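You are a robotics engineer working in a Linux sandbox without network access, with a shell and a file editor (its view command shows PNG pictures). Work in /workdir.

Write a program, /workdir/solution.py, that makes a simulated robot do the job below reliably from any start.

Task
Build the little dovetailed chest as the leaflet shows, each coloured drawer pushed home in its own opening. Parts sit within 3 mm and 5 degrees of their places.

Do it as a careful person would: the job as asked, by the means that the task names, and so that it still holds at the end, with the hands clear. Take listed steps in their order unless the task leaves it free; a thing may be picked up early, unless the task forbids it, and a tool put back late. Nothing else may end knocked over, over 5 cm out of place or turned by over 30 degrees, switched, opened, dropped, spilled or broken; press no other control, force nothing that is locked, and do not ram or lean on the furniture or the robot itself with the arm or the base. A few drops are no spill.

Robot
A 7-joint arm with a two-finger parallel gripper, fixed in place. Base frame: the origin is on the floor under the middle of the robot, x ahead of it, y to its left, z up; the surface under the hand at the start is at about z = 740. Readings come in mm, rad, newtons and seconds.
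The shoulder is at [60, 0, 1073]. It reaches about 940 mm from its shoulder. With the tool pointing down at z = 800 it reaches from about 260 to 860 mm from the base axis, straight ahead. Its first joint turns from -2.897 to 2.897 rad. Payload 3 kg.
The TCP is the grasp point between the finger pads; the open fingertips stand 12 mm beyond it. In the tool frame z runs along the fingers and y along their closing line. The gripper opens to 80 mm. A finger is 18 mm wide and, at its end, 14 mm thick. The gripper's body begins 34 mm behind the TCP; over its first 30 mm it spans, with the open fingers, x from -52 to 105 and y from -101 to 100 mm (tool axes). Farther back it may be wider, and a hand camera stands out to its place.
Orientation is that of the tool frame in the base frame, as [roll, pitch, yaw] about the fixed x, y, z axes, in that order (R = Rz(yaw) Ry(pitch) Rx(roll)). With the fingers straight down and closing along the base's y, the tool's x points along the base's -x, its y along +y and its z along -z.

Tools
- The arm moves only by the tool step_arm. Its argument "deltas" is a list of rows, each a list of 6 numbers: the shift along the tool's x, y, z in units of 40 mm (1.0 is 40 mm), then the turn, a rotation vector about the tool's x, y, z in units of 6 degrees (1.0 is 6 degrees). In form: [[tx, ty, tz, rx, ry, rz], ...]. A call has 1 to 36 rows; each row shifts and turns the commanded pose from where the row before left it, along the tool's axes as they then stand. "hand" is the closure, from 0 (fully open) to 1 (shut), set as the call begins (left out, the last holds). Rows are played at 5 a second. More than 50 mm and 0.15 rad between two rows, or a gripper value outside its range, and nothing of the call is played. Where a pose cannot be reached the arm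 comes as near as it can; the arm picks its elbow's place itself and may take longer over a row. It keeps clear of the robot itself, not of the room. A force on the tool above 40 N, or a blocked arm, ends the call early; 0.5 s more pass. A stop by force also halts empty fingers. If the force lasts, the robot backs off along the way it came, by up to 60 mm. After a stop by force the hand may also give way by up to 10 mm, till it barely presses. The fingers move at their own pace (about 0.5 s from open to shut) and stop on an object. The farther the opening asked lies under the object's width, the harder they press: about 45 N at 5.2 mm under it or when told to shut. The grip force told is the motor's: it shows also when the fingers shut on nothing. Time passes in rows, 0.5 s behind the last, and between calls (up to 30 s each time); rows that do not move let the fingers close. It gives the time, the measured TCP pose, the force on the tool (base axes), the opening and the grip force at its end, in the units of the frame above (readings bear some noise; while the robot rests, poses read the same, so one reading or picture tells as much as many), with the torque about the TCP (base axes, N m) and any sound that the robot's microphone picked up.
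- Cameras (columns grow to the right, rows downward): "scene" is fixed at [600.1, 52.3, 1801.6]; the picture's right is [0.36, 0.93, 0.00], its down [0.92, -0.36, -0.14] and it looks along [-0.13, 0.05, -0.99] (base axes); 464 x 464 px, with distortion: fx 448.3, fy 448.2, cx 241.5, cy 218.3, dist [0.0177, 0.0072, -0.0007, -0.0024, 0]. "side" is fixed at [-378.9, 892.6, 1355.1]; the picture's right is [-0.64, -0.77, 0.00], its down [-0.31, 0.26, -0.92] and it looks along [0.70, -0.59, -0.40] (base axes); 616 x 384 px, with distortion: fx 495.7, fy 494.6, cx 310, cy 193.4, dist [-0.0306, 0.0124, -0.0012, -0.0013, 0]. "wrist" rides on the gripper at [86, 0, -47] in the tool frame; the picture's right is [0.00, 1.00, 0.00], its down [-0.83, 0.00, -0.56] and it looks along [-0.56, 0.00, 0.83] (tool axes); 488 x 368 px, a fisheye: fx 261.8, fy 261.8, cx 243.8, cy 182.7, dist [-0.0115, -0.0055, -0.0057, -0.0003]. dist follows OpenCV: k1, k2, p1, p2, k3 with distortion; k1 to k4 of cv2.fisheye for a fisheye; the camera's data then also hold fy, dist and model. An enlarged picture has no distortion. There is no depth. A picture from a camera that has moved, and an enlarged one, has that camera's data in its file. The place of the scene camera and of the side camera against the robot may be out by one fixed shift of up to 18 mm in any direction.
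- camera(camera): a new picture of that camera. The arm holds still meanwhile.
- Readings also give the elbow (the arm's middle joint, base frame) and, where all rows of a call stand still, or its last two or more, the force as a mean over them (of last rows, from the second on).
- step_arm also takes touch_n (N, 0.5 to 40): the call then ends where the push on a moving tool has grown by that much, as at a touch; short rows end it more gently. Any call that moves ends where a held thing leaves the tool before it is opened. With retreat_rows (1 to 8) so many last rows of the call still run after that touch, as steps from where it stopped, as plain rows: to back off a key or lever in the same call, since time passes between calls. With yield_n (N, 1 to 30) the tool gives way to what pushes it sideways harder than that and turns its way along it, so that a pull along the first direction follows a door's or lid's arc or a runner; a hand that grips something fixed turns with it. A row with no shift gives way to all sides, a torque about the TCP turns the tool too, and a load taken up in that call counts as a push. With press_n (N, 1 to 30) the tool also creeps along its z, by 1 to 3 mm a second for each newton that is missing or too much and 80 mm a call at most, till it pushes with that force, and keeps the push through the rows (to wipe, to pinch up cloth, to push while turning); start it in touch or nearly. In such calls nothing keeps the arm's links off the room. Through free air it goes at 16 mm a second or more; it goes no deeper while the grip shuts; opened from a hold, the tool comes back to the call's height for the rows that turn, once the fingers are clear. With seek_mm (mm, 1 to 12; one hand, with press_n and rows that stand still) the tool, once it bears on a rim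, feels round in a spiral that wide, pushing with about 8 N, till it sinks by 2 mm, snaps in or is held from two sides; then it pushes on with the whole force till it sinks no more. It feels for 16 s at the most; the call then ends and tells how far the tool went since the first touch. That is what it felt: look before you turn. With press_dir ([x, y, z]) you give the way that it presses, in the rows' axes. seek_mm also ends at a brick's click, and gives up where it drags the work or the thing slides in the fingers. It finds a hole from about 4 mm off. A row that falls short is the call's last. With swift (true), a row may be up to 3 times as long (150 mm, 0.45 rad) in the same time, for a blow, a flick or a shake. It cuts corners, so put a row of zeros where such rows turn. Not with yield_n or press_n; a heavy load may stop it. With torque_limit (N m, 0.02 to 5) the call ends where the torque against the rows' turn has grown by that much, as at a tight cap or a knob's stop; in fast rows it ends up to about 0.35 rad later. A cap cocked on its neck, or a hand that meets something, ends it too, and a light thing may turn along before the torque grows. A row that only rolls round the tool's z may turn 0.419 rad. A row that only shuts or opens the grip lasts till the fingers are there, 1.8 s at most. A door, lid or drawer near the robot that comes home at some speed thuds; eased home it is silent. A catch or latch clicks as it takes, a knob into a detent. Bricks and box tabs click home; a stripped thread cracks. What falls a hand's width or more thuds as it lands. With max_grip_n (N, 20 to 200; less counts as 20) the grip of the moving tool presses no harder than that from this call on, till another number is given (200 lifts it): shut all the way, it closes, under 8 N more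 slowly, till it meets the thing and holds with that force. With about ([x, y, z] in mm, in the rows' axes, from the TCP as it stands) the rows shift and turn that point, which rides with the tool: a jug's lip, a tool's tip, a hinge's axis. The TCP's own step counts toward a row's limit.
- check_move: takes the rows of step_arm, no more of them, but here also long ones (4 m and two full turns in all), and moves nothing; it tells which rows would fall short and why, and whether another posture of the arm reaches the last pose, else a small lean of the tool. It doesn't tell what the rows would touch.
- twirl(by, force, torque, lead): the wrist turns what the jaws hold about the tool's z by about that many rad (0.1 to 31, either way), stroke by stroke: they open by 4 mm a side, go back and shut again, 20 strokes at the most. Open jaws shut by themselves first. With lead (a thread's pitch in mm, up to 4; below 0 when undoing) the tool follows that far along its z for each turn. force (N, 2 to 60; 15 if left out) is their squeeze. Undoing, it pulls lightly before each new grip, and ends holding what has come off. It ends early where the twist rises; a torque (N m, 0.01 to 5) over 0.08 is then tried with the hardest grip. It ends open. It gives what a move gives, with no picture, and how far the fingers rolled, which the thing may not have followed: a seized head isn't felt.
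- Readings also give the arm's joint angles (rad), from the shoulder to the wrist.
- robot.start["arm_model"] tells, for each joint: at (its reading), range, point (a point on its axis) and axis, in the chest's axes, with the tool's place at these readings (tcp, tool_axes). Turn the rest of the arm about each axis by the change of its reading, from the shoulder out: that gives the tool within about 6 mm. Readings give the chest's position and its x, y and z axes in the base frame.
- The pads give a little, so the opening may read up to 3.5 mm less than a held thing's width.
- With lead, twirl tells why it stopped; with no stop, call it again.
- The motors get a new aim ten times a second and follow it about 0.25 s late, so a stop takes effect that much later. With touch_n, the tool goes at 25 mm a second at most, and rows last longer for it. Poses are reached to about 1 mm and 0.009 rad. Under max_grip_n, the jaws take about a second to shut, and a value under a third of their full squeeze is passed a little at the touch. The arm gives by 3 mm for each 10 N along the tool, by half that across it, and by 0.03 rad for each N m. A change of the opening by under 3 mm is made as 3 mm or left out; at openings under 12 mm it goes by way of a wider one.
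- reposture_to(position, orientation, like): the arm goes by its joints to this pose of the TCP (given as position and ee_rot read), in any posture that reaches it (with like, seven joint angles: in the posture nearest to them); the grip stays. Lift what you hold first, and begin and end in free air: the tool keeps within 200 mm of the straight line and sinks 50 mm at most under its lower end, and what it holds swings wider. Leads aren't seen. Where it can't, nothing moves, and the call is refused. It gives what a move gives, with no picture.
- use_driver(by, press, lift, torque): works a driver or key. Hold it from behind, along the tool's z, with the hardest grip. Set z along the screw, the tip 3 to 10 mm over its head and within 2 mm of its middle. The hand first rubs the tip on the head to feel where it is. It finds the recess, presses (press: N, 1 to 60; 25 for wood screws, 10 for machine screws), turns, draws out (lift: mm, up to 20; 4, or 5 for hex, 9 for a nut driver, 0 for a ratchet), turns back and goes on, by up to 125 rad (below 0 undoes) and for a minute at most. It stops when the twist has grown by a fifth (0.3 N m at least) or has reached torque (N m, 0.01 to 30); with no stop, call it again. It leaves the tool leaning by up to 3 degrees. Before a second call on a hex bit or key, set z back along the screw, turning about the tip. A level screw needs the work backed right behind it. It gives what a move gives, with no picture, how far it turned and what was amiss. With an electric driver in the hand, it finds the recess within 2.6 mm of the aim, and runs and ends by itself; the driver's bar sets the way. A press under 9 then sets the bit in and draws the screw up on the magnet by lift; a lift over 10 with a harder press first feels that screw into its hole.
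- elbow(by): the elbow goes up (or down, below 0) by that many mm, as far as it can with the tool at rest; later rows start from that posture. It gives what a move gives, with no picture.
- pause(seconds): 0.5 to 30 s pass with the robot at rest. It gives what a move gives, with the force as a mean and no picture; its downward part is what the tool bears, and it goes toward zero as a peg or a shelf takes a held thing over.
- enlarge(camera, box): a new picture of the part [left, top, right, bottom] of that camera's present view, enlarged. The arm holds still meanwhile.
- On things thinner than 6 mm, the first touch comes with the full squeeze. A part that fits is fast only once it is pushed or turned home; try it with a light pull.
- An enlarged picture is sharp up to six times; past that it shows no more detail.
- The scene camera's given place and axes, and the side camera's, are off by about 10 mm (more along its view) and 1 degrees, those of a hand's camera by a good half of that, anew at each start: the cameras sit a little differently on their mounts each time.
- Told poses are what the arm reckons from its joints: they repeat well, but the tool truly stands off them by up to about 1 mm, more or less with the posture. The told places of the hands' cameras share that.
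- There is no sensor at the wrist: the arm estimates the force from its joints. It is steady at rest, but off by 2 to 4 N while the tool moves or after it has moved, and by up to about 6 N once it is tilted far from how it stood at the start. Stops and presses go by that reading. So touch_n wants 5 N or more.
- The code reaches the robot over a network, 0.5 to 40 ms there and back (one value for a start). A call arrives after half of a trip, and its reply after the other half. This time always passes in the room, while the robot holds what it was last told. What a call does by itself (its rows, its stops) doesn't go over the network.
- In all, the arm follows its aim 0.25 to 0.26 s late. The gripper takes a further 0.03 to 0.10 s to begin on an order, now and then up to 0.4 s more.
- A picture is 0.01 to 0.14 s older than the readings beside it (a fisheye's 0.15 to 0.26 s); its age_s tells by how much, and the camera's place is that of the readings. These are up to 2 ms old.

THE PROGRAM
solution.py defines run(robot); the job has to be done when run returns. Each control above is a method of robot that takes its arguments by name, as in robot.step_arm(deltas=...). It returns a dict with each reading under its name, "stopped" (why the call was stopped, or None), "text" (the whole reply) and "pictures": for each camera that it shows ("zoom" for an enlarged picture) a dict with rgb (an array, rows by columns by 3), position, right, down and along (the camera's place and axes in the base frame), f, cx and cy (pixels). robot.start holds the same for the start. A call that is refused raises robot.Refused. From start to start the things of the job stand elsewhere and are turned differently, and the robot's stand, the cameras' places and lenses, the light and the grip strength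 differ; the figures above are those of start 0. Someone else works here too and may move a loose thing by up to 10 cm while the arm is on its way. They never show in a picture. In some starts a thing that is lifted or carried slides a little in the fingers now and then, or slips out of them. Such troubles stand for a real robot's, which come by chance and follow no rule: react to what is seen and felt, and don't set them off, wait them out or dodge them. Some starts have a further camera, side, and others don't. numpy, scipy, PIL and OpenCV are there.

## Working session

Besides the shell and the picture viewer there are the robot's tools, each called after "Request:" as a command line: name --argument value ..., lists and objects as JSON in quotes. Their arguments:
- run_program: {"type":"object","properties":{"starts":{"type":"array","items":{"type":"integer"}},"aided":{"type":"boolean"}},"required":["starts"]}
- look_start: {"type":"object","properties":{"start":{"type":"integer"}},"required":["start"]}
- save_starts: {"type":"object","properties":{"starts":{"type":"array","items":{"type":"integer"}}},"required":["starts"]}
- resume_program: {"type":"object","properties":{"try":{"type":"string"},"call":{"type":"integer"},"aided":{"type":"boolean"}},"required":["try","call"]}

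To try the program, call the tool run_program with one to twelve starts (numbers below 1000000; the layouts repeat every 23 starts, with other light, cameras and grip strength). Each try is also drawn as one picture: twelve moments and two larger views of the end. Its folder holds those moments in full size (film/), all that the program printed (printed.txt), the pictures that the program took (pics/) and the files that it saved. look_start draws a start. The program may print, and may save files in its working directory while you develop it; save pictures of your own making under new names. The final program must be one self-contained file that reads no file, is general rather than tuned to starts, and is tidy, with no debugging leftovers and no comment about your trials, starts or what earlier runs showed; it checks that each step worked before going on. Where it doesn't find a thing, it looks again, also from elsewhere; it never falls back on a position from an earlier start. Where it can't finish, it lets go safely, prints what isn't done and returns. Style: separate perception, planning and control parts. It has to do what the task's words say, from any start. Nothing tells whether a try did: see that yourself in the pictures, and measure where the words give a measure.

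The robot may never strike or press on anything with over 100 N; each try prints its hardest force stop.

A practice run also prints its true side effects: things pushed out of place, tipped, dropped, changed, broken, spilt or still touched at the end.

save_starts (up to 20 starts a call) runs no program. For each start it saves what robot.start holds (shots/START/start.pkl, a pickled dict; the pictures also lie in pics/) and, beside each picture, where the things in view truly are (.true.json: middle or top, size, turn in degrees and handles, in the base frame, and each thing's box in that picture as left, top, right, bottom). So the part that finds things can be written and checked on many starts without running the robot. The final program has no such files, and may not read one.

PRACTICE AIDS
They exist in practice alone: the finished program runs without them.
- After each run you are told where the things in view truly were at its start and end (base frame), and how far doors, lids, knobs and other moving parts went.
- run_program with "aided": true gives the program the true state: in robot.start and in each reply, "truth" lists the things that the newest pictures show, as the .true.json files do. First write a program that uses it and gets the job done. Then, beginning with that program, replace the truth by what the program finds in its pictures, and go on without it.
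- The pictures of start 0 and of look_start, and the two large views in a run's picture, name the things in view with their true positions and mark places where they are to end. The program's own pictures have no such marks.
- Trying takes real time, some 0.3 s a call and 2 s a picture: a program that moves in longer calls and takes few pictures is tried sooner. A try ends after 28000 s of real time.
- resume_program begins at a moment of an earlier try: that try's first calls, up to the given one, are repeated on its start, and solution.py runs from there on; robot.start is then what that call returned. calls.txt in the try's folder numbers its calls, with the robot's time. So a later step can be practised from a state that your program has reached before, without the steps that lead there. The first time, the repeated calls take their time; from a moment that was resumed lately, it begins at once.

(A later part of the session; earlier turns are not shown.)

```bash
cd /workdir && wc -l src/* && cat build.sh && cat lg.sh sm.sh resume.sh && ls runs | tail -5
```

```text
   115 src/a_geometry.py
   283 src/b_models.py
   171 src/c_views.py
   266 src/d_search.py
   322 src/e_eye.py
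    92 src/g_kinematics.py
   642 src/h_planning.py
   115 src/k_control.py
   280 src/m_scout.py
   477 src/p_job.py
  2763 total
#!/bin/bash
# build.sh [dev files...]  -> solution.py
cd /workdir; cat src/[a-s]_*.py "$@" > solution.py; python3 -m py_compile solution.py
#!/bin/bash
# lg.sh RUN [grep -v pattern] [width] : compact log
cd /workdir; d=runs/$1; [ -d $d ] || d=$(ls -d runs/$1* | head -1); sed -E 's/ +/ /g; s/\[ /[/g; s/ \]/]/g; s/step_arm stopped in //; s/; the commanded pose[^(]*//' $d/log.txt | grep -Ev "${2:-^$}" | cut -c1-${3:-200}
#!/bin/bash
# sm.sh NNN : one-screen summary of a run
cd /workdir; for d in $(ls -d runs/$1_* | sort -V); do echo "== $d $(tail -1 $d/log.txt)"; ./lg.sh ${d#runs/} '^$' ${2:-130} | grep -E "${3:-TROUBLE|INJECT|stage|Error|fell short|SOUND|blocked|left the tool}" | head -${4:-14}; done
#!/bin/bash
# resume.sh runs/NNN_startS CALL [script.py] -> solution.py that resumes from that checkpoint
cd /workdir; python3 - "$1" "$2" > dev/_resume.py <<'P'
import sys,zlib,base64
print("RESUME = %r"%base64.b64encode(zlib.compress(open("%s/ck%03d.pkl"%(sys.argv[1],int(sys.argv[2])),"rb").read())).decode())
P
./build.sh dev/debug.py dev/_resume.py $3
028_start20
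029_start18
030_start18
031_start18
032_start20
```

```bash
cd /workdir && cat src/p_job.py
```

```text
# ======================================================================================
# The job
# ======================================================================================

NEAR = 2.5
PROBE = 3.0
PUSH_PROBE = 7.0
# Where, across its way, a part is tried in turn at the mouth of its joint.
HOPS = ((0, 0), (0, 0), (0.7, 0), (-0.7, 0), (0, 0.7), (0, -0.7), (0, 0))
# How far from its place a part may seem and count as home.
HOME = 1.5
PATIENCE = 10


class Handler:
    """Picks parts up and sets them down."""

    def __init__(self, mover, eye, scout, world):
        self.mover, self.eye, self.scout, self.world = mover, eye, scout, world
        self.arm, self.planner = mover.arm, mover.planner
        self.grasp = self.stance = None

    def held_grasp(self):
        """The grasp as it is now, with any slide in the fingers."""
        return replace(self.grasp, tool=inv(self.world.load.pose))

    def grip(self, body, grasp, view):
        """Close the fingers on the body from the place of the view; gives its pose in them."""
        arm, tool = self.arm, view.told(body.pose @ grasp.tool)
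        arm.reach([backed(tool, 24)], step=24)
        if grasp.tight:
            arm.line_up(backed(tool, 14), np.array([[0, -40, 12.0], [0, 40, 12.0]]), tool[:3, :3].T * [[1], [5], [1]])
        arm.reach([tool], step=6, touch_n=10)
        arm.clasp()
        log("grip", body.name, arm.gap, arm.force)  #dev
        self.grasp, self.stance = grasp, on_bench(body.shape, body.pose)
        if not max(grasp.width - 5.5, 1.5) < arm.gap < grasp.width + 1.5:
            self.let_go()
            raise Trouble(f"the fingers missed the {body.name}")
        # Closing lines the part up with the pads, but does not move it along them.
        return untwist(twist(inv(arm.pose) @ tool) * [1, 0, 1, 0, 1, 0]) @ inv(grasp.tool)

    def let_go(self, body=None):
        """Open the fingers and leave; along the body, where they open too little to be sure not to brush it."""
        arm = self.arm
        arm.fingers(self.grasp.opening)
        if self.grasp.tight and body is not None:
            up = upright_axis(body.pose)
            arm.nudge(max(0.0, ((extent(body) - arm.pose[:3, 3]) @ up).max() + 20) * up, step=6)
        arm.glide([backed(arm.pose)], step=15, rest=2)

    def pick(self, body, grasp, views):
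        world = self.world
        self.planner.shunned.add(grasp)
        self.arm.fingers(grasp.opening)
        self.mover.travel(backed(body.pose @ grasp.tool))
        view, others, before = self.eye.look(extent(body)), world.others(body), body.pose
        fit_edges([*views, view], [body], others)
        share = support(body, [view], others)
        log("hover", body.name, share, gap_between(before, body.pose))  #dev
        show("hover " + body.name, [view], [body])  #dev
        if share < CHANCE:
            world.set_loose(body, before)
            raise Trouble(f"the {body.name} does not look as it did")
        if grasp.low:
            world.set_loose(body, settled(body.shape, body.pose))
        world.set_held(body, self.grip(body, grasp, view))
        self.planner.shunned.clear()
        self.arm.reach([lifted(self.arm.pose, 30)], step=10)

    def set_down(self, pose):
        """Stand the held part on the bench at this pose."""
        arm, body = self.arm, self.world.load
        self.mover.travel(lifted(pose @ inv(body.pose), STANDOFF))
        view = self.eye.look(moved(arm.pose @ body.pose, body.shape.corners))
        share = follow_load([view], self.eye, self.world, may_slide=True)
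        log("set down", share, six(body.parent.local))  #dev
        show("setdown", [view], [body])  #dev
        tool = pose @ inv(body.pose)
        arm.reach([lifted(tool, STANDOFF)], step=10)
        if arm.glide([lifted(tool, 5)], step=10, touch_n=12):
            arm.relearn_aim()
            arm.glide([lifted(tool, -1.5)], step=2, rest=1, touch_n=12)
        log("landed", arm.force, six(inv(tool) @ arm.pose))  #dev
        if arm.pose[2, 3] > tool[2, 3] + 6:
            self.world.add_snag(pose)
            raise Trouble(f"the {body.name} met something before it was down")
        self.world.set_loose(body, arm.pose @ body.pose)
        self.let_go(body)

    def find(self, body):
        views = self.scout.locate(body)
        if not views:
            raise Trouble(f"the {body.name} is not where it was")
        return views

    def fetch(self, body):
        """Pick the part up so that it can be fitted, first turning it over or freeing it if need be.

        Gives False, with empty fingers, if the part proves to be in its joint already.
        """
        world, planner = self.world, self.planner
        for _ in range(7):
            views = self.find(body)
            local = in_joint(body.name, inv(world["base"].pose) @ body.pose, -2)
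            if local is not None:
                world.set_seated(body)
                body.local = local
                return False
            world.set_loose(body, settled(body.shape, body.pose) if tilt_of(body.pose) > 45 else body.pose)
            if grasp := planner.grasp_for(body, self.arm.joints):
                log("grasp", body.name, grasp.cost, grasp.tool[:3, 3], tilt_of(grasp.tool))  #dev
                self.pick(body, grasp, views)
                return True
            if staging := planner.staging_for(body):
                part, (grasp, pose) = body, staging
            elif clearing := planner.clearing_for(body):
                part, grasp, pose = clearing
                views = self.find(part)
            else:
                break
            log("stage", part.name, grasp.width, grasp.tool[:3, 3], tilt_of(part.pose @ grasp.tool), six(pose))  #dev
            self.pick(part, grasp, views)
            self.set_down(pose)
        planner.shunned.clear()
        world.forget(body, body.pose)
        raise Trouble(f"the {body.name} cannot be gripped")

    def put_away(self):
        """Draw the held part out of its joint, if it is there, and set it down on the bench."""
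        arm, body, base = self.arm, self.world.load, self.world["base"].pose
        joint, seat = JOINTS[body.shape], PARTS[body.name][1]
        local = in_joint(body.name, inv(base) @ arm.pose @ body.pose, STANDOFF)
        if local is not None:
            distance = joint.depth + STANDOFF - joint.distance_out(local, seat)
            arm.nudge(-distance * base[:3, :3] @ joint.way, step=4.0)
        arm.glide([lifted(arm.pose, 20)], step=10, rest=2)
        grasp = self.held_grasp()
        for stance in [self.stance] if grasp.weak else [stance for stance, _, _ in stages_of(body.name)]:
            if has_room(stance, grasp, (), 6.0):
                if parking := self.planner.parking_for(body, [grasp], stance, [base[:3, 3]]):
                    return self.set_down(parking[1])
        raise Trouble(f"there is no place to set the {body.name} down")

    def empty_hand(self):
        """After a trouble: end with the fingers open and clear of everything."""
        arm, world = self.arm, self.world
        with suppress(Trouble):
            arm.glide([], rest=2)
        if world.load and not arm.has_dropped:
            self.put_away()
            return
        if world.load:
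            world.forget(world.load, arm.pose @ world.load.pose)
        if arm.held_width and not arm.has_dropped:
            self.let_go()
        else:
            arm.held_width = 0.0
            arm.glide([backed(arm.pose, 30)], step=15)
        self.mover.rise(200)
        arm.fingers(80)


class Fitter:
    """Puts parts into the chest, and moves the chest to where there is room for that."""

    def __init__(self, handler):
        self.handler, self.arm, self.mover, self.planner = handler, handler.arm, handler.mover, handler.planner
        self.eye, self.scout, self.world = handler.eye, handler.scout, handler.world

    # ---------------------------------------------------------------- watching

    def watch_chest(self, close_up=None, pushes=(), may_slide=False):
        """Look at the chest and the held part from where the hand is, and correct their poses."""
        world, load = self.world, self.world.load
        points = [extent(part) for part in world.chest]
        points += [moved(self.arm.pose @ load.pose, load.shape.corners)] if load else []
        views = [self.eye.look(np.vstack(points), 8)]
        if close_up is not None:
            views.append(self.eye.look(close_up, 12))
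            views[1].tool = views[0].tool
        if load:
            follow_load(views, self.eye, world, may_slide)
        held = support(load, views, world.others()) if load else 0  #dev
        share = follow_chest(views, self.eye, world, pushes)
        log("watch", share, held, six(world["base"].pose)[[0, 1, 2, 5]], six(load.parent.local) if load else "")  #dev
        show("watch", views, world.chest + ([load] if load else []))  #dev
        if share < 0.42:
            raise Trouble("the chest does not look as it should")
        for part in world.chest[1:]:
            if part.name not in DRAWERS:
                part.prior = blend(PARTS[part.name][1], part.local, 0.6)
        return views

    def aim(self, pushes=(), may_slide=False):
        """Look at the held part and at the mouth of its joint."""
        body, base = self.world.load, self.world["base"]
        joint, seat = JOINTS[body.shape], PARTS[body.name][1]
        mouth = moved(base.pose @ joint.out(joint.depth), seat[:3, 3] + joint.tips)
        corners = moved(self.arm.pose @ body.pose, body.shape.corners)
        return self.watch_chest(np.vstack([mouth, corners]), pushes, may_slide)[0]

    def pushed_poses(self, body, distance):
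        """Where the chest may be after a push on this part's place by up to this distance."""
        x = PARTS[body.name][1][0, 3]
        return [self.world["base"].pose @ about((x, -46, 0), shift(0, part * distance) @ rz(part * turn))
                for part in (0.5, 1.0) for turn in {0.0, distance * x / 70}]

    def tool_for(self, view, out, aside=(0, 0, 0)):
        """The tool pose that holds the part `out` mm from home, and so far aside."""
        body = self.world.load
        place = frame(aside) @ JOINTS[body.shape].out(out) @ seat_of(body.name, self.world)
        return view.told(self.world["base"].pose @ place @ inv(body.pose))

    def still_out(self, view):
        """How far each of the held part's leading tips is from home."""
        body = self.world.load
        joint, seat = JOINTS[body.shape], PARTS[body.name][1]
        tips = seat[:3, 3] + joint.tips
        return (tips - moved(inv(self.world["base"].pose) @ view.pose_of(body) @ inv(seat), tips)) @ joint.way

    # ---------------------------------------------------------------- inserting

    def approach(self):
        """Carry the held part to just before its joint."""
        world, body = self.world, self.world.load
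        joint, seat = JOINTS[body.shape], PARTS[body.name][1]
        self.mover.travel(world["base"].pose @ joint.out(joint.depth + STANDOFF) @ seat @ inv(body.pose))
        view = self.aim(may_slide=True)
        self.check_grasp()
        self.arm.reach([self.tool_for(view, joint.depth + STANDOFF)], step=10)
        self.arm.reach([self.tool_for(view, joint.depth + 2 * NEAR)], step=10, touch_n=12)

    def check_grasp(self):
        """Make sure that a part that has slid in the fingers can still be fitted as it is held."""
        world, handler = self.world, self.handler
        grasp = handler.held_grasp()
        if max(gap_between(grasp.tool, handler.grasp.tool)) > 3:
            log("slid", six(inv(handler.grasp.tool) @ grasp.tool))  #dev
            if not self.planner.can_insert(world.load.name, grasp, world["base"].pose, world.others(*world.chest)):
                raise Trouble(f"the {world.load.name} has slid in the fingers")
            handler.grasp = grasp

    def enter(self):
        """Bring the held part's leading edge into its joint."""
        arm, body = self.arm, self.world.load
        joint, seat = JOINTS[body.shape], PARTS[body.name][1]
        probe = PROBE if joint.way == DOWN else PUSH_PROBE
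        for hop in HOPS:
            view = self.aim(may_slide=True)
            self.check_grasp()
            axes = self.world["base"].pose[:3, :3]
            way, tips = axes @ joint.way, moved(body.pose @ inv(seat), seat[:3, 3] + joint.tips)
            goal = self.tool_for(view, joint.depth + NEAR, (*hop, 0) if joint.way == DOWN else (hop[0], 0, hop[1]))
            arm.line_up(goal, tips, (axes / np.where(joint.way, 1.0, 0.3)).T)
            start, aim = arm.pose, arm.aim
            arm.nudge((NEAR + probe) * way, step=1.5, rest=2)
            short = NEAR + probe - (arm.pose - start)[:3, 3] @ way
            log("probe", hop, short, ((moved(arm.pose, tips) - moved(goal, tips)) @ axes).ravel(), arm.force @ axes)  #dev
            # Feeling round would turn the long back panel in the fingers.
            if joint.way == DOWN and short > 1.4 and body.shape is not BACK:
                arm.glide([], rest=3, press_n=8, seek_mm=2.5, press_dir=(way @ arm.pose[:3, :3]).tolist())
            view = self.aim(self.pushed_poses(body, probe) if joint.way == INWARD else ())
            log("entered", joint.depth - self.still_out(view))  #dev
            if self.still_out(view).max() < joint.depth - probe / 2:
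                return view
            arm.glide([frame(-NEAR * way) @ aim], step=4.0)
        raise Trouble(f"the {body.name} does not go in")

    def slide_home(self, view):
        """Move the entered part on as far as the hand can take it, and let go of it."""
        arm, world, body = self.arm, self.world, self.world.load
        joint, pressed = JOINTS[body.shape], False
        short = release_gap(body.name, self.handler.grasp) or 0.0
        for _ in range(8):
            left = self.still_out(view).mean() - short
            log("slide", left, arm.force)  #dev
            if left < (2.5 if pressed else 0.3):
                world.set_seated(body)
                body.local = joint.out(short) @ body.local
                self.handler.let_go()
                return
            pressed = left < 40
            stroke = left + 1.2 if pressed else 35
            # The joint guides the part, so the view may only correct its way a little.
            straight = frame(stroke * world["base"].pose[:3, :3] @ joint.way) @ arm.pose
            goal = self.tool_for(view, short + left - stroke)
            excess = max(np.divide(gap_between(straight, goal), (1.2, 0.8)))
            arrived = arm.glide([blend(straight, goal, 1 / max(excess, 1))], step=4.0, rest=2, touch_n=12)
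            view = self.aim(may_slide=not arrived)
        raise Trouble(f"the {body.name} does not go home")

    def inspect(self, body, pushes=()):
        """Look at a part that sits in the chest; gives how far it is from home."""
        world, joint, seat = self.world, JOINTS[body.shape], PARTS[body.name][1]
        along = abs(np.array(joint.way))
        body.expect(body.local, np.add(SEATED, np.r_[2.0 * along, 1.0 * (1 - along)]))
        views = self.watch_chest(extent(body), pushes)
        out = joint.distance_out(body.local, seat)
        log("inspect", body.name, six(inv(seat) @ body.local))  #dev
        gone = is_gone(body, views, world.chest)
        body.expect(body.local, SEATED)
        if gone:
            raise Trouble(f"the {body.name} is not in its place")
        return out

    def settle(self, body):
        """Make sure that a part that is in its joint is all the way home."""
        out = self.inspect(body)
        for _ in range(4):
            if out < HOME:
                return
            if body.shape is DRAWER:
                self.push_drawer(body)
            else:
                self.regrip(body)
            self.scout.face_chest()
            out = self.inspect(body, pushes=self.pushed_poses(body, 2.0))
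        raise Trouble(f"the {body.name} is not home")

    def regrip(self, body):
        """Take hold of a part that is not all the way in, and move it on."""
        grasp = self.planner.grasp_for(body, self.arm.joints)
        if grasp is None:
            raise Trouble(f"the {body.name} cannot be gripped")
        self.arm.fingers(grasp.opening)
        self.mover.travel(backed(body.pose @ grasp.tool))
        self.world.set_held(body, self.handler.grip(body, grasp, self.watch_chest()[0]))
        self.slide_home(self.aim())

    def push_drawer(self, body):
        """Push a drawer in by its knob."""
        world, arm = self.world, self.arm
        base, seat = world["base"].pose, PARTS[body.name][1]
        tool = self.planner.push_for(body.name, base, world.others(*world.chest))
        if tool is None:
            raise Trouble(f"the {body.name} drawer cannot be reached")
        arm.fingers(0)
        self.mover.travel(base @ shift(0, body.local[1, 3] - seat[1, 3] - 10, 0) @ tool)
        arm.glide([base @ shift(0, 1.8, 0) @ tool], step=4.0, rest=1, touch_n=15)
        log("pushed", arm.force, six(inv(base @ tool) @ arm.pose))  #dev
        reached = inv(base) @ arm.pose
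        body.local = shift(0, min(0.0, (reached - tool)[1, 3]), 0) @ seat
        arm.glide([base @ shift(0, -25, 0) @ reached, base @ shift(0, -45, 30) @ reached], step=20)
        arm.fingers(80)

    # ---------------------------------------------------------------- moving the chest

    def handle_for(self, way):
        """A part of the chest, and the grasp of it that takes the chest along most of the way."""
        world, planner, obstacles = self.world, self.planner, self.world.others(*self.world.chest)
        handle = world["top"] if world["top"] in world.chest else world.chest[1]
        best, count = None, 0
        for grasp in grasps_of(handle.shape):
            if count < len(way) and grasp.cost <= 2 and planner.can_pick(handle, grasp, world.others(handle)):
                reached = planner.run_length([pose @ handle.local @ grasp.tool for pose in way], grasp.opening, obstacles)
                best, count = (grasp, reached) if reached > count else (best, count)
        if count < min(2, len(way)):
            raise Trouble("the chest cannot be moved")
        return handle, best, count

    def move_chest(self, way):
        """Slide the chest along the bench by a part that sits in it."""
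        world, arm, base = self.world, self.arm, self.world["base"]
        while way:
            handle, grasp, count = self.handle_for(way)
            log("move chest", len(way), count)  #dev
            arm.fingers(grasp.opening)
            self.mover.travel(backed(handle.pose @ grasp.tool))
            self.handler.grip(handle, grasp, self.watch_chest()[0])
            hold = inv(base.pose) @ arm.pose
            try:
                arm.glide([lifted(pose @ hold, 0.8) for pose in way[:count]], step=20, rest=2)
            finally:
                world.set_loose(base, on_bench(BASE, arm.pose @ inv(hold)))
            self.handler.let_go()
            self.watch_chest(pushes=[base.pose])
            way = way[count - 1:] if count < len(way) else []


class Builder:
    """Fits the parts in the leaflet's order, and starts a step afresh when it goes wrong."""

    def __init__(self, robot):
        self.arm, self.world = Arm(robot), World()
        self.planner = Planner(Kinematics(robot.start, self.world), self.world)
        self.eye = Eye(robot, self.arm)
        self.mover = Mover(self.arm, self.planner)
        self.scout = Scout(robot, self.mover, self.eye, self.world)
        self.handler = Handler(self.mover, self.eye, self.scout, self.world)
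        self.fitter = Fitter(self.handler)
        self.done, self.sited = {"base"}, False

    def still_to_do(self):
        return [name for name in PARTS if name not in self.done]

    def next_parts(self):
        """The parts still to do; of the two sides, the one that is easier to fit comes first."""
        world, todo = self.world, self.still_to_do()
        if len(world.chest) == 1:
            grasps = [self.planner.grasp_for(world[name], self.arm.joints) for name in todo[:2]]
            if grasps[0] is None or (grasps[1] is not None and grasps[1].cost < grasps[0].cost):
                todo[:2] = todo[1::-1]
        return sorted(todo, key=lambda name: world[name] not in world.chest)

    def make_room(self, todo):
        """Once the chest has a side to hold it by, move it to where the parts can be fitted."""
        if len(self.world.chest) > 1 and not (self.sited and self.planner.can_fit_here(todo[0])):
            way = self.planner.way_to_site(todo)
            log("site", way and six(way[-1]))  #dev
            self.fitter.move_chest(way)
            self.sited = way is not None

    def fit_next(self):
        world, fitter = self.world, self.fitter
        self.scout.find_missing()
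        todo = self.next_parts()
        body = world[todo[0]]
        if body not in world.chest:
            self.make_room(todo)
            if body.name in ("shelf", "red"):
                self.scout.check_chest()
            if self.handler.fetch(body):
                fitter.approach()
                fitter.slide_home(fitter.enter())
            else:
                self.scout.face_chest()
        else:
            self.scout.face_chest()
        fitter.settle(body)
        self.done.add(body.name)

    def review(self):
        """Look the chest over; what has left it or come out of it is to be done again."""
        self.scout.check_chest()
        self.done &= {part.name for part in self.world.chest}

    def build(self):
        troubles, shaken = Counter(), False
        if not self.world.bodies:
            self.scout.survey()
        while todo := self.still_to_do():
            checkpoint(self)  #dev
            try:
                if shaken:
                    self.handler.empty_hand()
                    self.review()
                shaken = False
                self.fit_next()
                if not self.still_to_do():
                    self.review()
            except Trouble as trouble:
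                log("TROUBLE", trouble)  #dev
                shaken, troubles[todo[0]] = True, troubles[todo[0]] + 1
                if troubles[todo[0]] > PATIENCE:
                    raise

    def finish(self):
        """End with empty, open fingers, high over the bench."""
        for _ in range(3):
            with suppress(Trouble):
                self.handler.empty_hand()
                break
        with suppress(Trouble):
            self.mover.rise(250)


def run(robot):
    builder = Builder(robot)
    try:
        builder.build()
        print("The chest is built and its drawers are home.")
    except Trouble as trouble:
        print(f"Gave up: {trouble}. Not done: {', '.join(builder.still_to_do()) or 'the last check'}.")
    builder.finish()
```

```bash
cd /workdir && cat src/h_planning.py
```

```text
# ======================================================================================
# Planning: room, grasps and ways
# ======================================================================================

FAR = 40.0
STANDOFF = 25.0
BACKOFF = 45.0
# The cosine of the most that the fingers may lean from the plumb line.
STEEP = 0.45
# How much nearer to its limits than planned the arm may go.
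SLACK = 0.07


def distance_between(first, first_pose, second, second_pose):
    """The gap between two volumes (never too large, FAR at the most)."""
    least = FAR
    if np.linalg.norm(first_pose[:3, 3] - second_pose[:3, 3]) < first.radius + second.radius + FAR:
        relative = inv(second_pose) @ first_pose
        for one, other, pose in ((first, second, relative), (second, first, inv(relative))):
            points = moved(pose, one.wire)
            points = points[((points > other.low - least) & (points < other.high + least)).all(1)]
            if len(points):
                least = min(least, other.distance(points).min())
    return least


def room_for(volume, pose, obstacles):
    """The gap between a volume and the nearest obstacle."""
    return min([FAR] + [distance_between(volume, pose, body.shape, body.pose) for body in obstacles])


def is_over(points, board):
    return (abs(moved(inv(board.pose), points)[:, :2]) < board.shape.high[:2] - 3).all()


def hand_room(tool, gap, obstacles):
    hand = hand_volume(round(gap))
    return min(room_for(hand, tool, obstacles), lowest(hand, tool) - TABLE)


def is_free(tools, gap, obstacles, margin):
    return all(hand_room(tool, gap, obstacles) > margin for tool in tools)


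def backed(tool, distance=BACKOFF):
    return tool @ shift(0, 0, -distance)


def lifted(tool, height):
    return shift(0, 0, height) @ tool


@dataclass(frozen=True, eq=False)
class Grasp:
    tool: np.ndarray      # in the part's frame
    width: float
    cost: float
    low: bool = False     # whether the fingertips go almost down to the bench
    weak: bool = False    # whether it only serves to carry a flat part, not to stand it up

    @property
    def opening(self):
        return min(self.width + 14, 80)

    @property
    def tight(self):
        return self.width > 76


def _pinches(width, closing, points, leans):
    """Grasps at these points (with their costs) that close along an axis and lean about it."""
    axes = {"x": rz(90), "y": np.eye(4), "z": rx(90)}[closing]
    return [Grasp(shift(*point[:3]) @ axes @ tool_down(0, lean) @ rz(flip), width, point[3] + abs(lean) / 10)
            for point, lean, flip in itertools.product(points, leans, (0, 180))]


def _edge_grasps(shape, stance, width, holds, weak=False):
    """Grasps by the edges of the shape as it lies flat in this stance.

    Each hold gives the place along x, the lean, the fingertips' height over the underside, and the cost.
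    """
    grasps, fingers = [], Volume(finger_solids(width))
    for (x, lean, clear, cost), flip in itertools.product(holds, (0, 180)):
        tool = shift(x) @ tool_down(0, lean) @ rz(flip)
        tool = lifted(tool, lowest(shape, stance) + clear - lowest(fingers, tool))
        grasps.append(Grasp(inv(stance) @ tool, width, cost, low=clear > 0, weak=weak))
    return grasps


def _usable(shape, grasps, turns):
    """The grasps that keep the open hand off the part, in all its turns, the best first."""
    def is_clear(grasp):
        hand, need = hand_volume(round(grasp.opening) + 6 * grasp.tight), 1.0 if grasp.low else 1.8
        return all(distance_between(hand, backed(grasp.tool, d), shape, np.eye(4)) > need for d in (0, 15))

    kept = [grasp for grasp in grasps if is_clear(grasp)]
    kept = [replace(grasp, tool=turn @ grasp.tool) for grasp in kept for turn in turns]
    return sorted(kept, key=lambda grasp: grasp.cost)


@lru_cache(maxsize=None)
def grasps_of(shape):
    """The ways to hold the upright shape."""
    fan, turns = (0, 10, -10, 20, -20, 30, -30), shape.symmetries
    if shape is SIDE:
        points = [(0, 0, 26, 0), (0, 0, 32, 1.5), *((0, y, 28, 2) for y in (-20, 20)),
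                  *((0, y, 28, 3) for y in (-35, 35))]
        grasps, turns = _pinches(12, "x", points, fan), [np.eye(4), rx(180)]
    elif shape is BACK:
        grasps = _pinches(6, "y", [(0, 0, 26, 0), (-25, 0, 26, 2), (25, 0, 26, 2)], fan)
    elif shape is DIVIDER:
        points = [(0, -37, 12, 0), (0, -33, 12, 0.2), (0, -41, 11, 1.2)]
        grasps = [g for g in _pinches(6, "x", points, (37, 42, 50, 58)) if g.tool[1, 0] > 0]
        grasps += _pinches(6, "x", [(0, 0, 8, 0)], fan)
    elif shape is SHELF:
        grasps = _pinches(6, "x", [(0, 0, 8, 0), (0, -20, 8, 2)], fan[:5])
    elif shape is TOP:
        grasps = _pinches(14, "y", [(0, 0, 9.5, 0), (0, 0, 12, 0.5)], fan[:5])
    else:
        grasps = [replace(g, cost=abs(tilt_of(g.tool) - 18) / 10)
                  for g in _pinches(56, "x", [(0, -23, 11, 0)], (18, 24, 12, 6))]
        grasps += _pinches(56, "x", [(0, 0, 8, 1)], fan[:5]) + _pinches(4, "y", [(0, 46, 11, 3)], fan)
    return _usable(shape, grasps, turns)


@lru_cache(maxsize=None)
def spare_grasps_of(shape):
    """Further grasps, that only serve to turn over or to shift a part that has fallen."""
    def all_round(width, closing, points):
        grasps = _pinches(width, closing, [(*point, 0) for point in points], range(-165, 181, 15))
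        return [replace(grasp, cost=3.0) for grasp in grasps]

    def along_edge(spots):
        leans = (45, -45, 37, -37, 30, -30, 15, -15, 0)
        return [(x, lean, clear, cost + clear) for x, cost in spots for lean in leans for clear in (1.0, 2.5)]

    def at_pins(holds):
        return [(end * x, end * lean, clear, 1.0 + rank / 2)
                for rank, (x, lean, clear) in enumerate(holds) for end in (-1, 1)]

    if shape is SIDE:
        grasps = all_round(12, "x", [(0, y, z) for y in (-32, 0, 32) for z in (-29, 0, 29) if y or z])
        # The pins are widest at the inner face, so with that face down the fingers must reach below it.
        grasps += _edge_grasps(shape, ry(90), 62, at_pins([(55, -45, 1), (57, -37, 1), (56, -30, 1), (51, 0, 1),
                                                           (50.5, 30, 1), (54.5, -45, 2.5), (51, 0, 2.5)]))
        grasps += _edge_grasps(shape, ry(-90), 62, at_pins([(57.5, -45, -12), (57, -37, -12), (55.5, -30, -12),
                                                            (52, 0, -6), (52, 0, -3)]))
        grasps += _edge_grasps(shape, ry(-90), 62, at_pins([(50.2, 30, 1), (51, 37, 1), (50.2, 22, 1)]), weak=True)
    elif shape is BACK:
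        grasps = all_round(6, "y", [(48, 0, 0), (48, 0, 25), (25, 0, 26), (57, 0, 0), (57, 0, 32)])
        # The fingers open too little to leave it standing free.
        grasps += _edge_grasps(shape, rx(90), 79.6, along_edge([(45, 0), (25, 0.5), (0, 1)]), weak=True)
    elif shape is DIVIDER:
        grasps = all_round(6, "x", [(0, 28, 0), (0, 28, 8), (0, 28, -8), (0, 0, 8), (0, 0, -8)])
        grasps += _edge_grasps(shape, rz(90) @ ry(90), 41.2, along_edge([(-22, 0), (0, 0.5), (22, 0)]))
    elif shape is SHELF:
        grasps = all_round(6, "x", [(0, 0, 8), (0, 28, 8)])
        grasps += all_round(6, "z", [(x, y, -18.3) for x, y in ((50, 0), (50, 28), (50, -28))])
    elif shape is TOP:
        grasps = all_round(14, "y", [(0, 0, 13), (18, 0, 13)]) + all_round(56, "x", [(0, 0, 13)])
        grasps += all_round(12, "z", [(x, y, -11.5) for x, y in ((50, 0), (50, 32), (50, -32))])
    else:
        grasps = all_round(56, "x", [(0, y, z) for y in (-22, 7, 36) for z in (-6, 0, 6)])
        grasps += all_round(36, "z", [(x, y, 0) for x in (-22, 22) for y in (-26, 7, 40)])
        grasps += all_round(4, "x", [(x, 9, 11) for x in (-26, 26)])
    return _usable(shape, grasps, shape.symmetries)


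@dataclass(frozen=True)
class Joint:
    """How a part goes into the chest: along `way` (in the base's frame) by `depth`.

    `tips` are the ends of its leading edge, from the middle of the seated part.
    """
    way: tuple
    depth: float
    tips: tuple

    def out(self, distance):
        """The shift that takes a seated part this far back out."""
        return frame(-distance * np.array(self.way, float))

    def distance_out(self, pose, seat):
        return (seat - pose)[:3, 3] @ self.way


DOWN, INWARD = (0, 0, -1), (0, 1, 0)
JOINTS = {
    SIDE: Joint(DOWN, 11.7, ((0, -22, -51.7), (0, 22, -51.7))),
    BACK: Joint(DOWN, 80.0, ((-62, 0, -39.8), (62, 0, -39.8))),
    DIVIDER: Joint(DOWN, 4.6, ((0, -35, -20.6), (0, 35, -20.6))),
    SHELF: Joint(INWARD, 81.8, ((-62, 40.9, -18.3), (62, 40.9, -18.3))),
    TOP: Joint(DOWN, 11.7, ((-66, 0, -17.5), (66, 0, -17.5))),
    DRAWER: Joint(INWARD, 82.0, ((-28, 48, -18), (28, 48, 18))),
}
# The parts to the left and to the right between which a part goes.
NEIGHBOURS = {
    "back": ("left side", "right side"), "shelf": ("left side", "right side"),
    "top": ("left side", "right side"), "red": ("left side", "divider"),
    "yellow": ("divider", "right side"), "blue": ("left side", "shelf"), "green": ("shelf", "right side"),
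}
# Poses, in the base's frame, that let a firm grasp get at a part that has lain flat:
# the side lies over the base's rim, the back leans on a side.
PROPS = {
    SIDE: [rz(turn) @ shift(-out, 0, 19) @ rz(end) @ ry(-90)
           for turn, out in ((0, 42), (180, 42), (90, 24), (270, 24)) for end in (0, 180)],
    BACK: [rz(turn) @ shift(44.8, 0, 74.7) @ ry(-70) @ rx(90) @ twin for turn in (0, 180) for twin in BACK.symmetries],
}
STAGING_COST = 2.5
RESITING_COST = 6.0


def seat_of(name, world):
    """A part's place in the base's frame, allowing for the play of its neighbours."""
    shape, seat = PARTS[name]
    if name not in NEIGHBOURS:
        return seat
    joint = JOINTS[shape]
    mouths = moved(joint.out(joint.depth), seat[:3, 3] + joint.tips)
    left, right = (moved(world[other].local @ inv(PARTS[other][1]), mouth) - mouth
                   for other, mouth in zip(NEIGHBOURS[name], mouths))
    x, y, _ = (left + right) / 2
    if joint.way == INWARD:
        return shift(x) @ seat
    turn = np.degrees((right - left)[1] / (mouths[1] - mouths[0])[0])
    return shift(x, y) @ about(seat[:3, 3], rz(turn)) @ seat


def parts_before(name):
    """The chest as it stands, at the origin, when this part is due."""
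    names = list(PARTS)[:max(3, list(PARTS).index(name))]
    return [Body(other, *PARTS[other]) for other in names if other != name]


def clears_chest(name, tool, gap, margin):
    hand = hand_volume(round(gap))
    return room_for(hand, tool, parts_before(name)) > margin and lowest(hand, tool) > BASE.low[2] + 5


@lru_cache(maxsize=None)
def release_gap(name, grasp):
    """How far from home the part is let go to keep the hand off the chest; None if that fails."""
    shape, seat = PARTS[name]
    joint, tool = JOINTS[shape], seat @ grasp.tool
    if tool[2, 2] > -STEEP or (joint.way == INWARD and tool[1, 0] > 0):
        return None
    for short in np.arange(20, 55, 2.0) if shape is DRAWER else [0.0]:
        tools = [joint.out(d) @ tool for d in np.linspace(short, joint.depth, 4)]
        tools += [backed(tools[0], d) for d in (20, BACKOFF)]
        if all(clears_chest(name, t, grasp.opening, 3.5 if short else 2.0) for t in tools):
            return short
    return None


@lru_cache(maxsize=None)
def fitting_grasps(name):
    """The grasps with which the part can be put into the chest."""
    return [grasp for grasp in grasps_of(PARTS[name][0]) if release_gap(name, grasp) is not None]


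@lru_cache(maxsize=None)
def pushes_of(name):
    """Tool poses, in the base's frame, with the shut fingers on the knob of a drawer that is home."""
    knob = frame(moved(PARTS[name][1], (0, -48, -2)))
    tools = [knob @ tool_down(90, lean) @ shift(9, 0, -12) for lean in (20, 15, 24, 28, 33)]
    tools += [knob @ tool_down(90, lean) @ shift(9, 0, -12) @ rz(180) for lean in (34, 42)]
    return [tool for tool in tools if clears_chest(name, tool, 0, 2.5)]


def picking_poses(tool):
    return [tool, lifted(tool, 30), backed(tool, 20), backed(tool)]


def effort(grasp, *poses):
    """A grasp's cost, with that of the lean it takes to hold the part at these poses."""
    return grasp.cost + max(tilt_of(pose @ grasp.tool) for pose in poses) / 10


def has_room(pose, grasp, obstacles, spare=0.0):
    """Whether the hand can come to a part at this pose, and leave with it."""
    tool, margin = pose @ grasp.tool, 2.5 + spare / 2
    poses = picking_poses(lifted(tool, (margin - 0.5) * grasp.low))
    return tool[2, 2] < -STEEP and is_free(poses, grasp.opening, obstacles, margin)


@lru_cache(maxsize=None)
def stages_of(name):
    """The part's stances, first those from which it is fitted with the fewest changes of grasp.

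    With each come the grasps that can set the part down so, and those that lead on from there.
    """
    shape, stages = PARTS[name][0], []
    grasps = [grasp for grasp in grasps_of(shape) + spare_grasps_of(shape) if not grasp.weak]
    rests = [on_bench(shape, stance @ turn) for stance in shape.stances for turn in shape.symmetries]
    left = [(rest, [g for g in grasps if has_room(rest, g, (), 6.0)]) for rest in rests]
    useful = set(fitting_grasps(name))
    while level := [(rest, allowed) for rest, allowed in left if useful.intersection(allowed)]:
        stages += [(rest, set(allowed), [g for g in allowed if g in useful]) for rest, allowed in level]
        left = [(rest, allowed) for rest, allowed in left if not useful.intersection(allowed)]
        useful = useful.union(*(allowed for _, allowed in level))
    return stages


def handiest_twin(body):
    """Of the body's poses that look the same, the one that is nearest to being fitted."""
    ups = np.array([rest[2, :3] for rest, _, _ in stages_of(body.name)])
    return min((body.pose @ turn for turn in body.shape.symmetries),
               key=lambda pose: np.argmax((ups @ pose[2, :3]).round(3)))


def in_joint(name, pose, reach):
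    """The twin of a pose (in the base's frame) that has the part in line with its joint, or None.

    The part may be out of the joint by up to `reach`.
    """
    shape, seat = PARTS[name]
    joint = JOINTS[shape]
    for twin in (pose @ turn for turn in shape.symmetries):
        out = joint.distance_out(twin, seat)
        distance, angle = gap_between(joint.out(out) @ seat, twin)
        if -3 < out < joint.depth + reach and distance < 6 and angle < 10:
            return twin
    return None


class Planner:
    """Chooses grasps, the chest's place, places to look from, and ways through the air."""

    def __init__(self, kinematics, world):
        self.arm, self.world = kinematics, world
        self.shunned = set()    # grasps that have failed since a part was last picked up

    def reaches(self, poses, spare=0.0):
        """Whether the arm can go through these poses in one posture."""
        joints = self.arm.posture(poses[0])
        for pose in poses[1:]:
< truncated lines 339-392 >
...        rolls = [joints, *(self.arm.posture(tool) for tool in tools)]
                found.append((abs(np.diff([r[6] for r in rolls if r is not None])).sum(), grasp))
        return min(found, key=lambda entry: entry[0])[1] if found else None

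    def sliding_way(self, site):
        """Poses through which the chest can slide and turn to `site`, or None."""
        start, obstacles = self.world["base"].pose, self.world.others(*self.world.chest)
        need = min(8.0, room_for(BASE, start, obstacles) - 0.5)
        step = site[:3, 3] - start[:3, 3]
        turn = wrapped(heading(site[:, 0]) - heading(start[:, 0]))
        slides = np.linspace(0, 1, 2 + int(np.linalg.norm(step) / 10))
        for angle, when in itertools.product((turn, turn - 360 * np.sign(turn)), (1.0, 0.5, 0.0)):
            turns = np.linspace(0, angle, 2 + int(abs(angle) / 6))
            stages = ([(s, 0) for s in slides if s < when] + [(when, t) for t in turns]
                      + [(s, angle) for s in slides if s > when])
            way = [frame(s * step) @ start @ rz(t) for s, t in stages]
            if all(room_for(BASE, pose, obstacles) > need for pose in way):
                return way
        return None

    def on_known_bench(self):
        """A test of whether points lie among the things that stand on the bench."""
        known = [o for o in self.world.others() if o.name in FIXTURES or o.name == "base"]
        sides = ConvexHull(np.vstack([moved(o.pose, o.shape.corners)[:, :2] for o in known])).equations
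        return lambda points: (points[:, :2] @ sides[:, :2].T + sides[:, 2]).max() < 25

    def resting_places(self, body, stance, keep_off=()):
        """Free poses on the bench for the body in this stance, the handiest first."""
        shape, base, others = body.shape, self.world["base"].pose, self.world.others(body)
        boards, is_on_bench = [o for o in others if o.name.endswith("board")], self.on_known_bench()
        middle, steps = moved(base, (0, -170, 0)), np.arange(-420, 421, 30.0)

        def awkwardness(spot):
            reach = np.linalg.norm((spot - self.arm.shoulder)[:2])
            return np.linalg.norm(spot - middle) + 3 * max(0, reach - 700, 380 - reach)

        for spot in sorted((middle + (x, y, 0) for x, y in itertools.product(steps, steps)), key=awkwardness):
            if not is_on_bench(spot[None]) or any(np.linalg.norm((spot - p)[:2]) < 180 for p in keep_off):
                continue
            for turn in (0, 30, -30, 60, -60, 90, -90, 120, -120, 150, -150, 180):
                pose = on_bench(shape, frame(spot) @ rz(heading(base[:, 0]) + turn) @ stance)
                under = [board for board in boards if is_over(moved(pose, shape.corners), board)]
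                pose = lifted(pose, BOARD_THICKNESS * len(under))
                if (is_on_bench(moved(pose, shape.corners))
                        and room_for(shape, pose, [o for o in others if o not in under]) > 12):
                    yield Body(body.name, shape, pose)

    def staging_for(self, body):
        """A grasp, and a pose to set the body down in, that bring it nearer to being fitted."""
        world, name, shape = self.world, body.name, body.shape
        base, others, beside = world["base"].pose, world.others(body), world.others(body, *world.chest)
        picks = list(self.picks_of(body, others))
        for stance, allowed, onward in stages_of(name):
            firsts = sorted((g for g in picks if g in allowed), key=lambda g: effort(g, body.pose, stance))[:8]
            finals = [g for g in onward if g in fitting_grasps(name)]
            wanted = sorted(onward, key=lambda g: effort(g, stance))[:6]
            if finals and firsts:
                wanted = [g for g in finals if self.can_insert(name, g, base, beside)][:2]
            for staged in self.resting_places(body, stance) if firsts and wanted else ():
                if any(self.can_pick(staged, g, others, 10.0) for g in wanted):
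                    for grasp in firsts:
                        if self.can_pick(staged, grasp, others, 6.0):
                            return grasp, staged.pose
        return self.propping_for(body, [grasp for grasp in picks if grasp.weak])

    def propping_for(self, body, grasps):
        """One of these weak grasps, and a pose on the chest (or else one with more room) to take the body to."""
        base, others = self.world["base"], self.world.others(body)
        options = []
        for prop in PROPS[body.shape] if grasps else ():
            staged = Body(body.name, body.shape, base.pose @ prop)
            if room_for(body.shape, staged.pose, self.world.others(body, base)) > -1:
                onward = set(self.picks_of(staged, others))
                ranks = [rank for rank, (_, allowed, _) in enumerate(stages_of(body.name)) if allowed & onward]
                options += [(ranks[0] + effort(grasp, body.pose, staged.pose), grasp, staged)
                            for grasp in grasps if ranks]
        for _, grasp, staged in sorted(options, key=lambda option: option[0]):
            if self.can_pick(staged, grasp, others, 3.0):
                return grasp, staged.pose
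        return self.parking_for(body, grasps[:8], levelled(body.pose), [body.pose[:3, 3]])

    def parking_for(self, body, grasps, stance, keep_off):
        """One of the grasps, and a pose away from the points `keep_off` to set the body down in."""
        others = self.world.others(body)
        for staged in self.resting_places(body, stance, keep_off) if grasps else ():
            for grasp in grasps:
                if self.can_pick(staged, grasp, others, 6.0):
                    return grasp, staged.pose
        return None

    def clearing_for(self, body):
        """A loose part that bars the way to the body, with a grasp and a pose to move it to."""
        world, others = self.world, self.world.others(body)
        loose = sorted((o for o in world.loose if o is not body), key=lambda o: gap_between(o.pose, body.pose)[0])
        grasps = list(self.picks_of(body, [o for o in others if o not in loose]))
        for count, part in enumerate(loose):
            rest = [o for o in others if o not in loose[:count + 1]]
            if any(has_room(body.pose, grasp, rest) for grasp in grasps):
                picks = list(itertools.islice(self.picks_of(part, world.others(part)), 8))
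                parking = self.parking_for(part, picks, levelled(part.pose), [body.pose[:3, 3]])
                return parking and (part, *parking)
        return None

    def sites(self):
        """Free poses for the chest near the present one, with the cost of getting there."""
        world, is_on_bench = self.world, self.on_known_bench()
        base, obstacles = world["base"].pose, world.others(*world.chest)
        steps = np.arange(-120, 121, 30.0)
        moves = [(np.hypot(x, y) / 40 + abs(turn) / 150, x, y, turn)
                 for x, y, turn in itertools.product(steps, steps, np.arange(-165, 181, 15))]
        for cost, x, y, turn in sorted(moves):
            site = shift(x, y) @ base @ rz(turn)
            if cost == 0 or (is_on_bench(moved(site, BASE.corners)) and room_for(BASE, site, obstacles) > 12):
                yield cost, site

    def way_to_site(self, names):
        """The chest's way to a near pose at which these parts can be fitted in turn, or None."""
        world, needs = self.world, []
        for count, name in enumerate(names, 1):
            obstacles = [o for o in world.others(*world.chest) if o.name not in names[:count]]
            picks = list(itertools.islice(self.picks_of(world[name], obstacles), 30))
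            needs.append((name, fitting_grasps(name)[:6], picks, obstacles))

        def extra_cost(site, name, inserts, picks, obstacles):
            if name in DRAWERS and self.push_for(name, site, obstacles, 6.0) is None:
                return np.inf
            chest = [Body(part.name, part.shape, site @ part.pose) for part in parts_before(name)]
            pose, direct, staged = world[name].pose, [g for g in picks if g in fitting_grasps(name)], not picks
            for grasp in direct + picks:
                if is_free([pose @ grasp.tool, backed(pose @ grasp.tool)], grasp.opening, chest, 10):
                    staged = True
                    if grasp not in direct:
                        break
                    if self.can_insert(name, grasp, site, obstacles, 6.0):
                        return min(grasp.cost - direct[0].cost, STAGING_COST)
            if staged and any(self.can_insert(name, g, site, obstacles, 6.0) for g in inserts):
                return STAGING_COST * bool(direct)
            return np.inf

        best, way = np.inf, None
        for cost, site in self.sites():
            if cost > best - 0.5:
                break
            for need in needs:
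                later = names.index(need[0])
                cost += min(extra_cost(site, *need), RESITING_COST * (1 + 1 / later) if later else np.inf)
                if cost >= best:
                    needs.insert(0, needs.pop([n is need for n in needs].index(True)))
                    break
            else:
                found = [] if np.allclose(site, world["base"].pose) else self.sliding_way(site)
                if found is not None:
                    best, way = cost, found
        log("site cost", best)  #dev
        return way

    def can_fit_here(self, name):
        """Whether the chest stands so that the part can be picked up and put in."""
        world = self.world
        base, obstacles = world["base"].pose, world.others(world[name], *world.chest)
        return (any(self.picks_of(world[name], world.others(*world.loose)))
                and any(self.can_insert(name, grasp, base, obstacles) for grasp in fitting_grasps(name))
                and (name not in DRAWERS or self.push_for(name, base, obstacles) is not None))

    def viewpoints(self, target, yaws, distance, mount, gap, lean):
        """Free tool poses from which the camera looks at `target` along one of the yaws."""
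        obstacles = self.world.others()
        for farther, yaw, more in itertools.product((0, 50), yaws, (0, 15, -15, 30, -30)):
            tool = tool_down(yaw, lean + more)
            camera = tool @ mount
            tool[:3, 3] = target - (distance + farther) * camera[:3, 2] - camera[:3, 3]
            if hand_room(tool, gap, obstacles) > 25 and self.arm.posture(tool) is not None:
                yield tool


class Router:
    """Finds ways through the air for the hand, and what it holds, from one pose to another."""

    def __init__(self, kinematics, world, gap, start, joints, goal):
        self.arm, self.obstacles, self.load, self.gap = kinematics, world.others(), world.load, gap
        self.start, self.joints, self.goal = start, joints, goal
        self.room_at_ends = np.minimum([self.room(start), self.room(goal)], 8.0) - 2

    def bottom(self, tool):
        hand = lowest(hand_volume(round(self.gap)), tool)
        return min(hand, lowest(self.load.shape, tool @ self.load.pose)) if self.load else hand

    def room(self, tool):
        carried = room_for(self.load.shape, tool @ self.load.pose, self.obstacles) if self.load else FAR
        return min(hand_room(tool, self.gap, self.obstacles), carried, self.bottom(tool) - TABLE)

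    def is_clear(self, way, clearance):
        """Whether the arm can go this way with this much room; right over its ends, less will do."""
        ends = np.array([self.start[:2, 3], self.goal[:2, 3]])
        joints, margin = self.joints, min(0.0, self.arm.margin(self.joints)) - SLACK
        for before, after in zip([self.start] + way, way):
            count = 2 + int(gap_between(before, after)[0] / 45)
            for pose in (blend(before, after, (k + 1) / count) for k in range(count)):
                need = min(clearance, (self.room_at_ends + 0.25 * np.linalg.norm(ends - pose[:2, 3], axis=1)).min())
                joints = self.arm.follow(joints, pose)
                if joints is None or self.arm.margin(joints) < margin or self.room(pose) < need:
                    return False
        return True

    def raised(self, pose, joints, height):
        """The pose, and its joints, lifted towards `height` as far as the arm goes."""
        while pose[2, 3] < height - 1:
            higher = lifted(pose, min(25.0, height - pose[2, 3]))
            moved_joints = self.arm.follow(joints, higher)
            if moved_joints is None or self.arm.margin(moved_joints) < min(0.0, self.arm.margin(joints)):
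                break
            pose, joints = higher, moved_joints
        return pose, joints

    def swing(self, first, last):
        """Tool poses as the joints go evenly from one set of readings to another."""
        distance = gap_between(self.arm.chain(first)[0], self.arm.chain(last)[0])[0]
        count = 1 + int(max(abs(last - first).max() / 0.14, distance / 42))
        return [self.arm.chain(first + (last - first) * k / count)[0] for k in range(1, count)]

    def lowered(self, way):
        """The way brought down to just above what it passes over, so that nothing could fall far."""
        least, heights = min(self.start[2, 3], self.goal[2, 3]), []
        for pose in way[:-1]:
            while (step := min(self.room(pose) - 28, pose[2, 3] - least)) > 2:
                pose = lifted(pose, -step)
            heights.append(pose[2, 3])
        return [lifted(pose, min(0.0, max(heights[max(k - 1, 0):k + 2]) - pose[2, 3]))
                for k, pose in enumerate(way[:-1])] + way[-1:]

    def ways(self):
        """Lists of tool poses that lead to the goal without touching anything, the lowest first."""
        arm, start, goal = self.arm, self.start, self.goal
        final = arm.posture(goal, SLACK)
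        tops = [moved(o.pose, o.shape.corners)[:, 2].max() for o in self.obstacles if o.name != "leaflet"]
        ceiling = max(tops) + 25 if len(tops) > 3 else TABLE + 150
        hang = max(pose[2, 3] - self.bottom(pose) for pose in (start, goal))
        heights = [ceiling + hang + more for more in (0, 50, 110, 170)]
        distance, angle = gap_between(start, goal)
        if distance < 130 and angle < 70:
            heights.insert(0, 0.0)
        for clearance, detour, height in itertools.product((20, 9), (False, True), heights) if final is not None else ():
            (up, first), (over, last) = self.raised(start, self.joints, height), self.raised(goal, final, height)
            stops = [first, last]
            if detour:
                stops[1:1] = [joints for joints in map(arm.posture, (arm.at_ease(up, height), arm.at_ease(over, height)))
                              if joints is not None]
            way = [up, *(pose for a, b in zip(stops, stops[1:]) for pose in self.swing(a, b)), over, goal]
            if self.is_clear(way, clearance):
                low = self.load and self.lowered(way)
                yield low if low and self.is_clear(low, clearance) else way
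```

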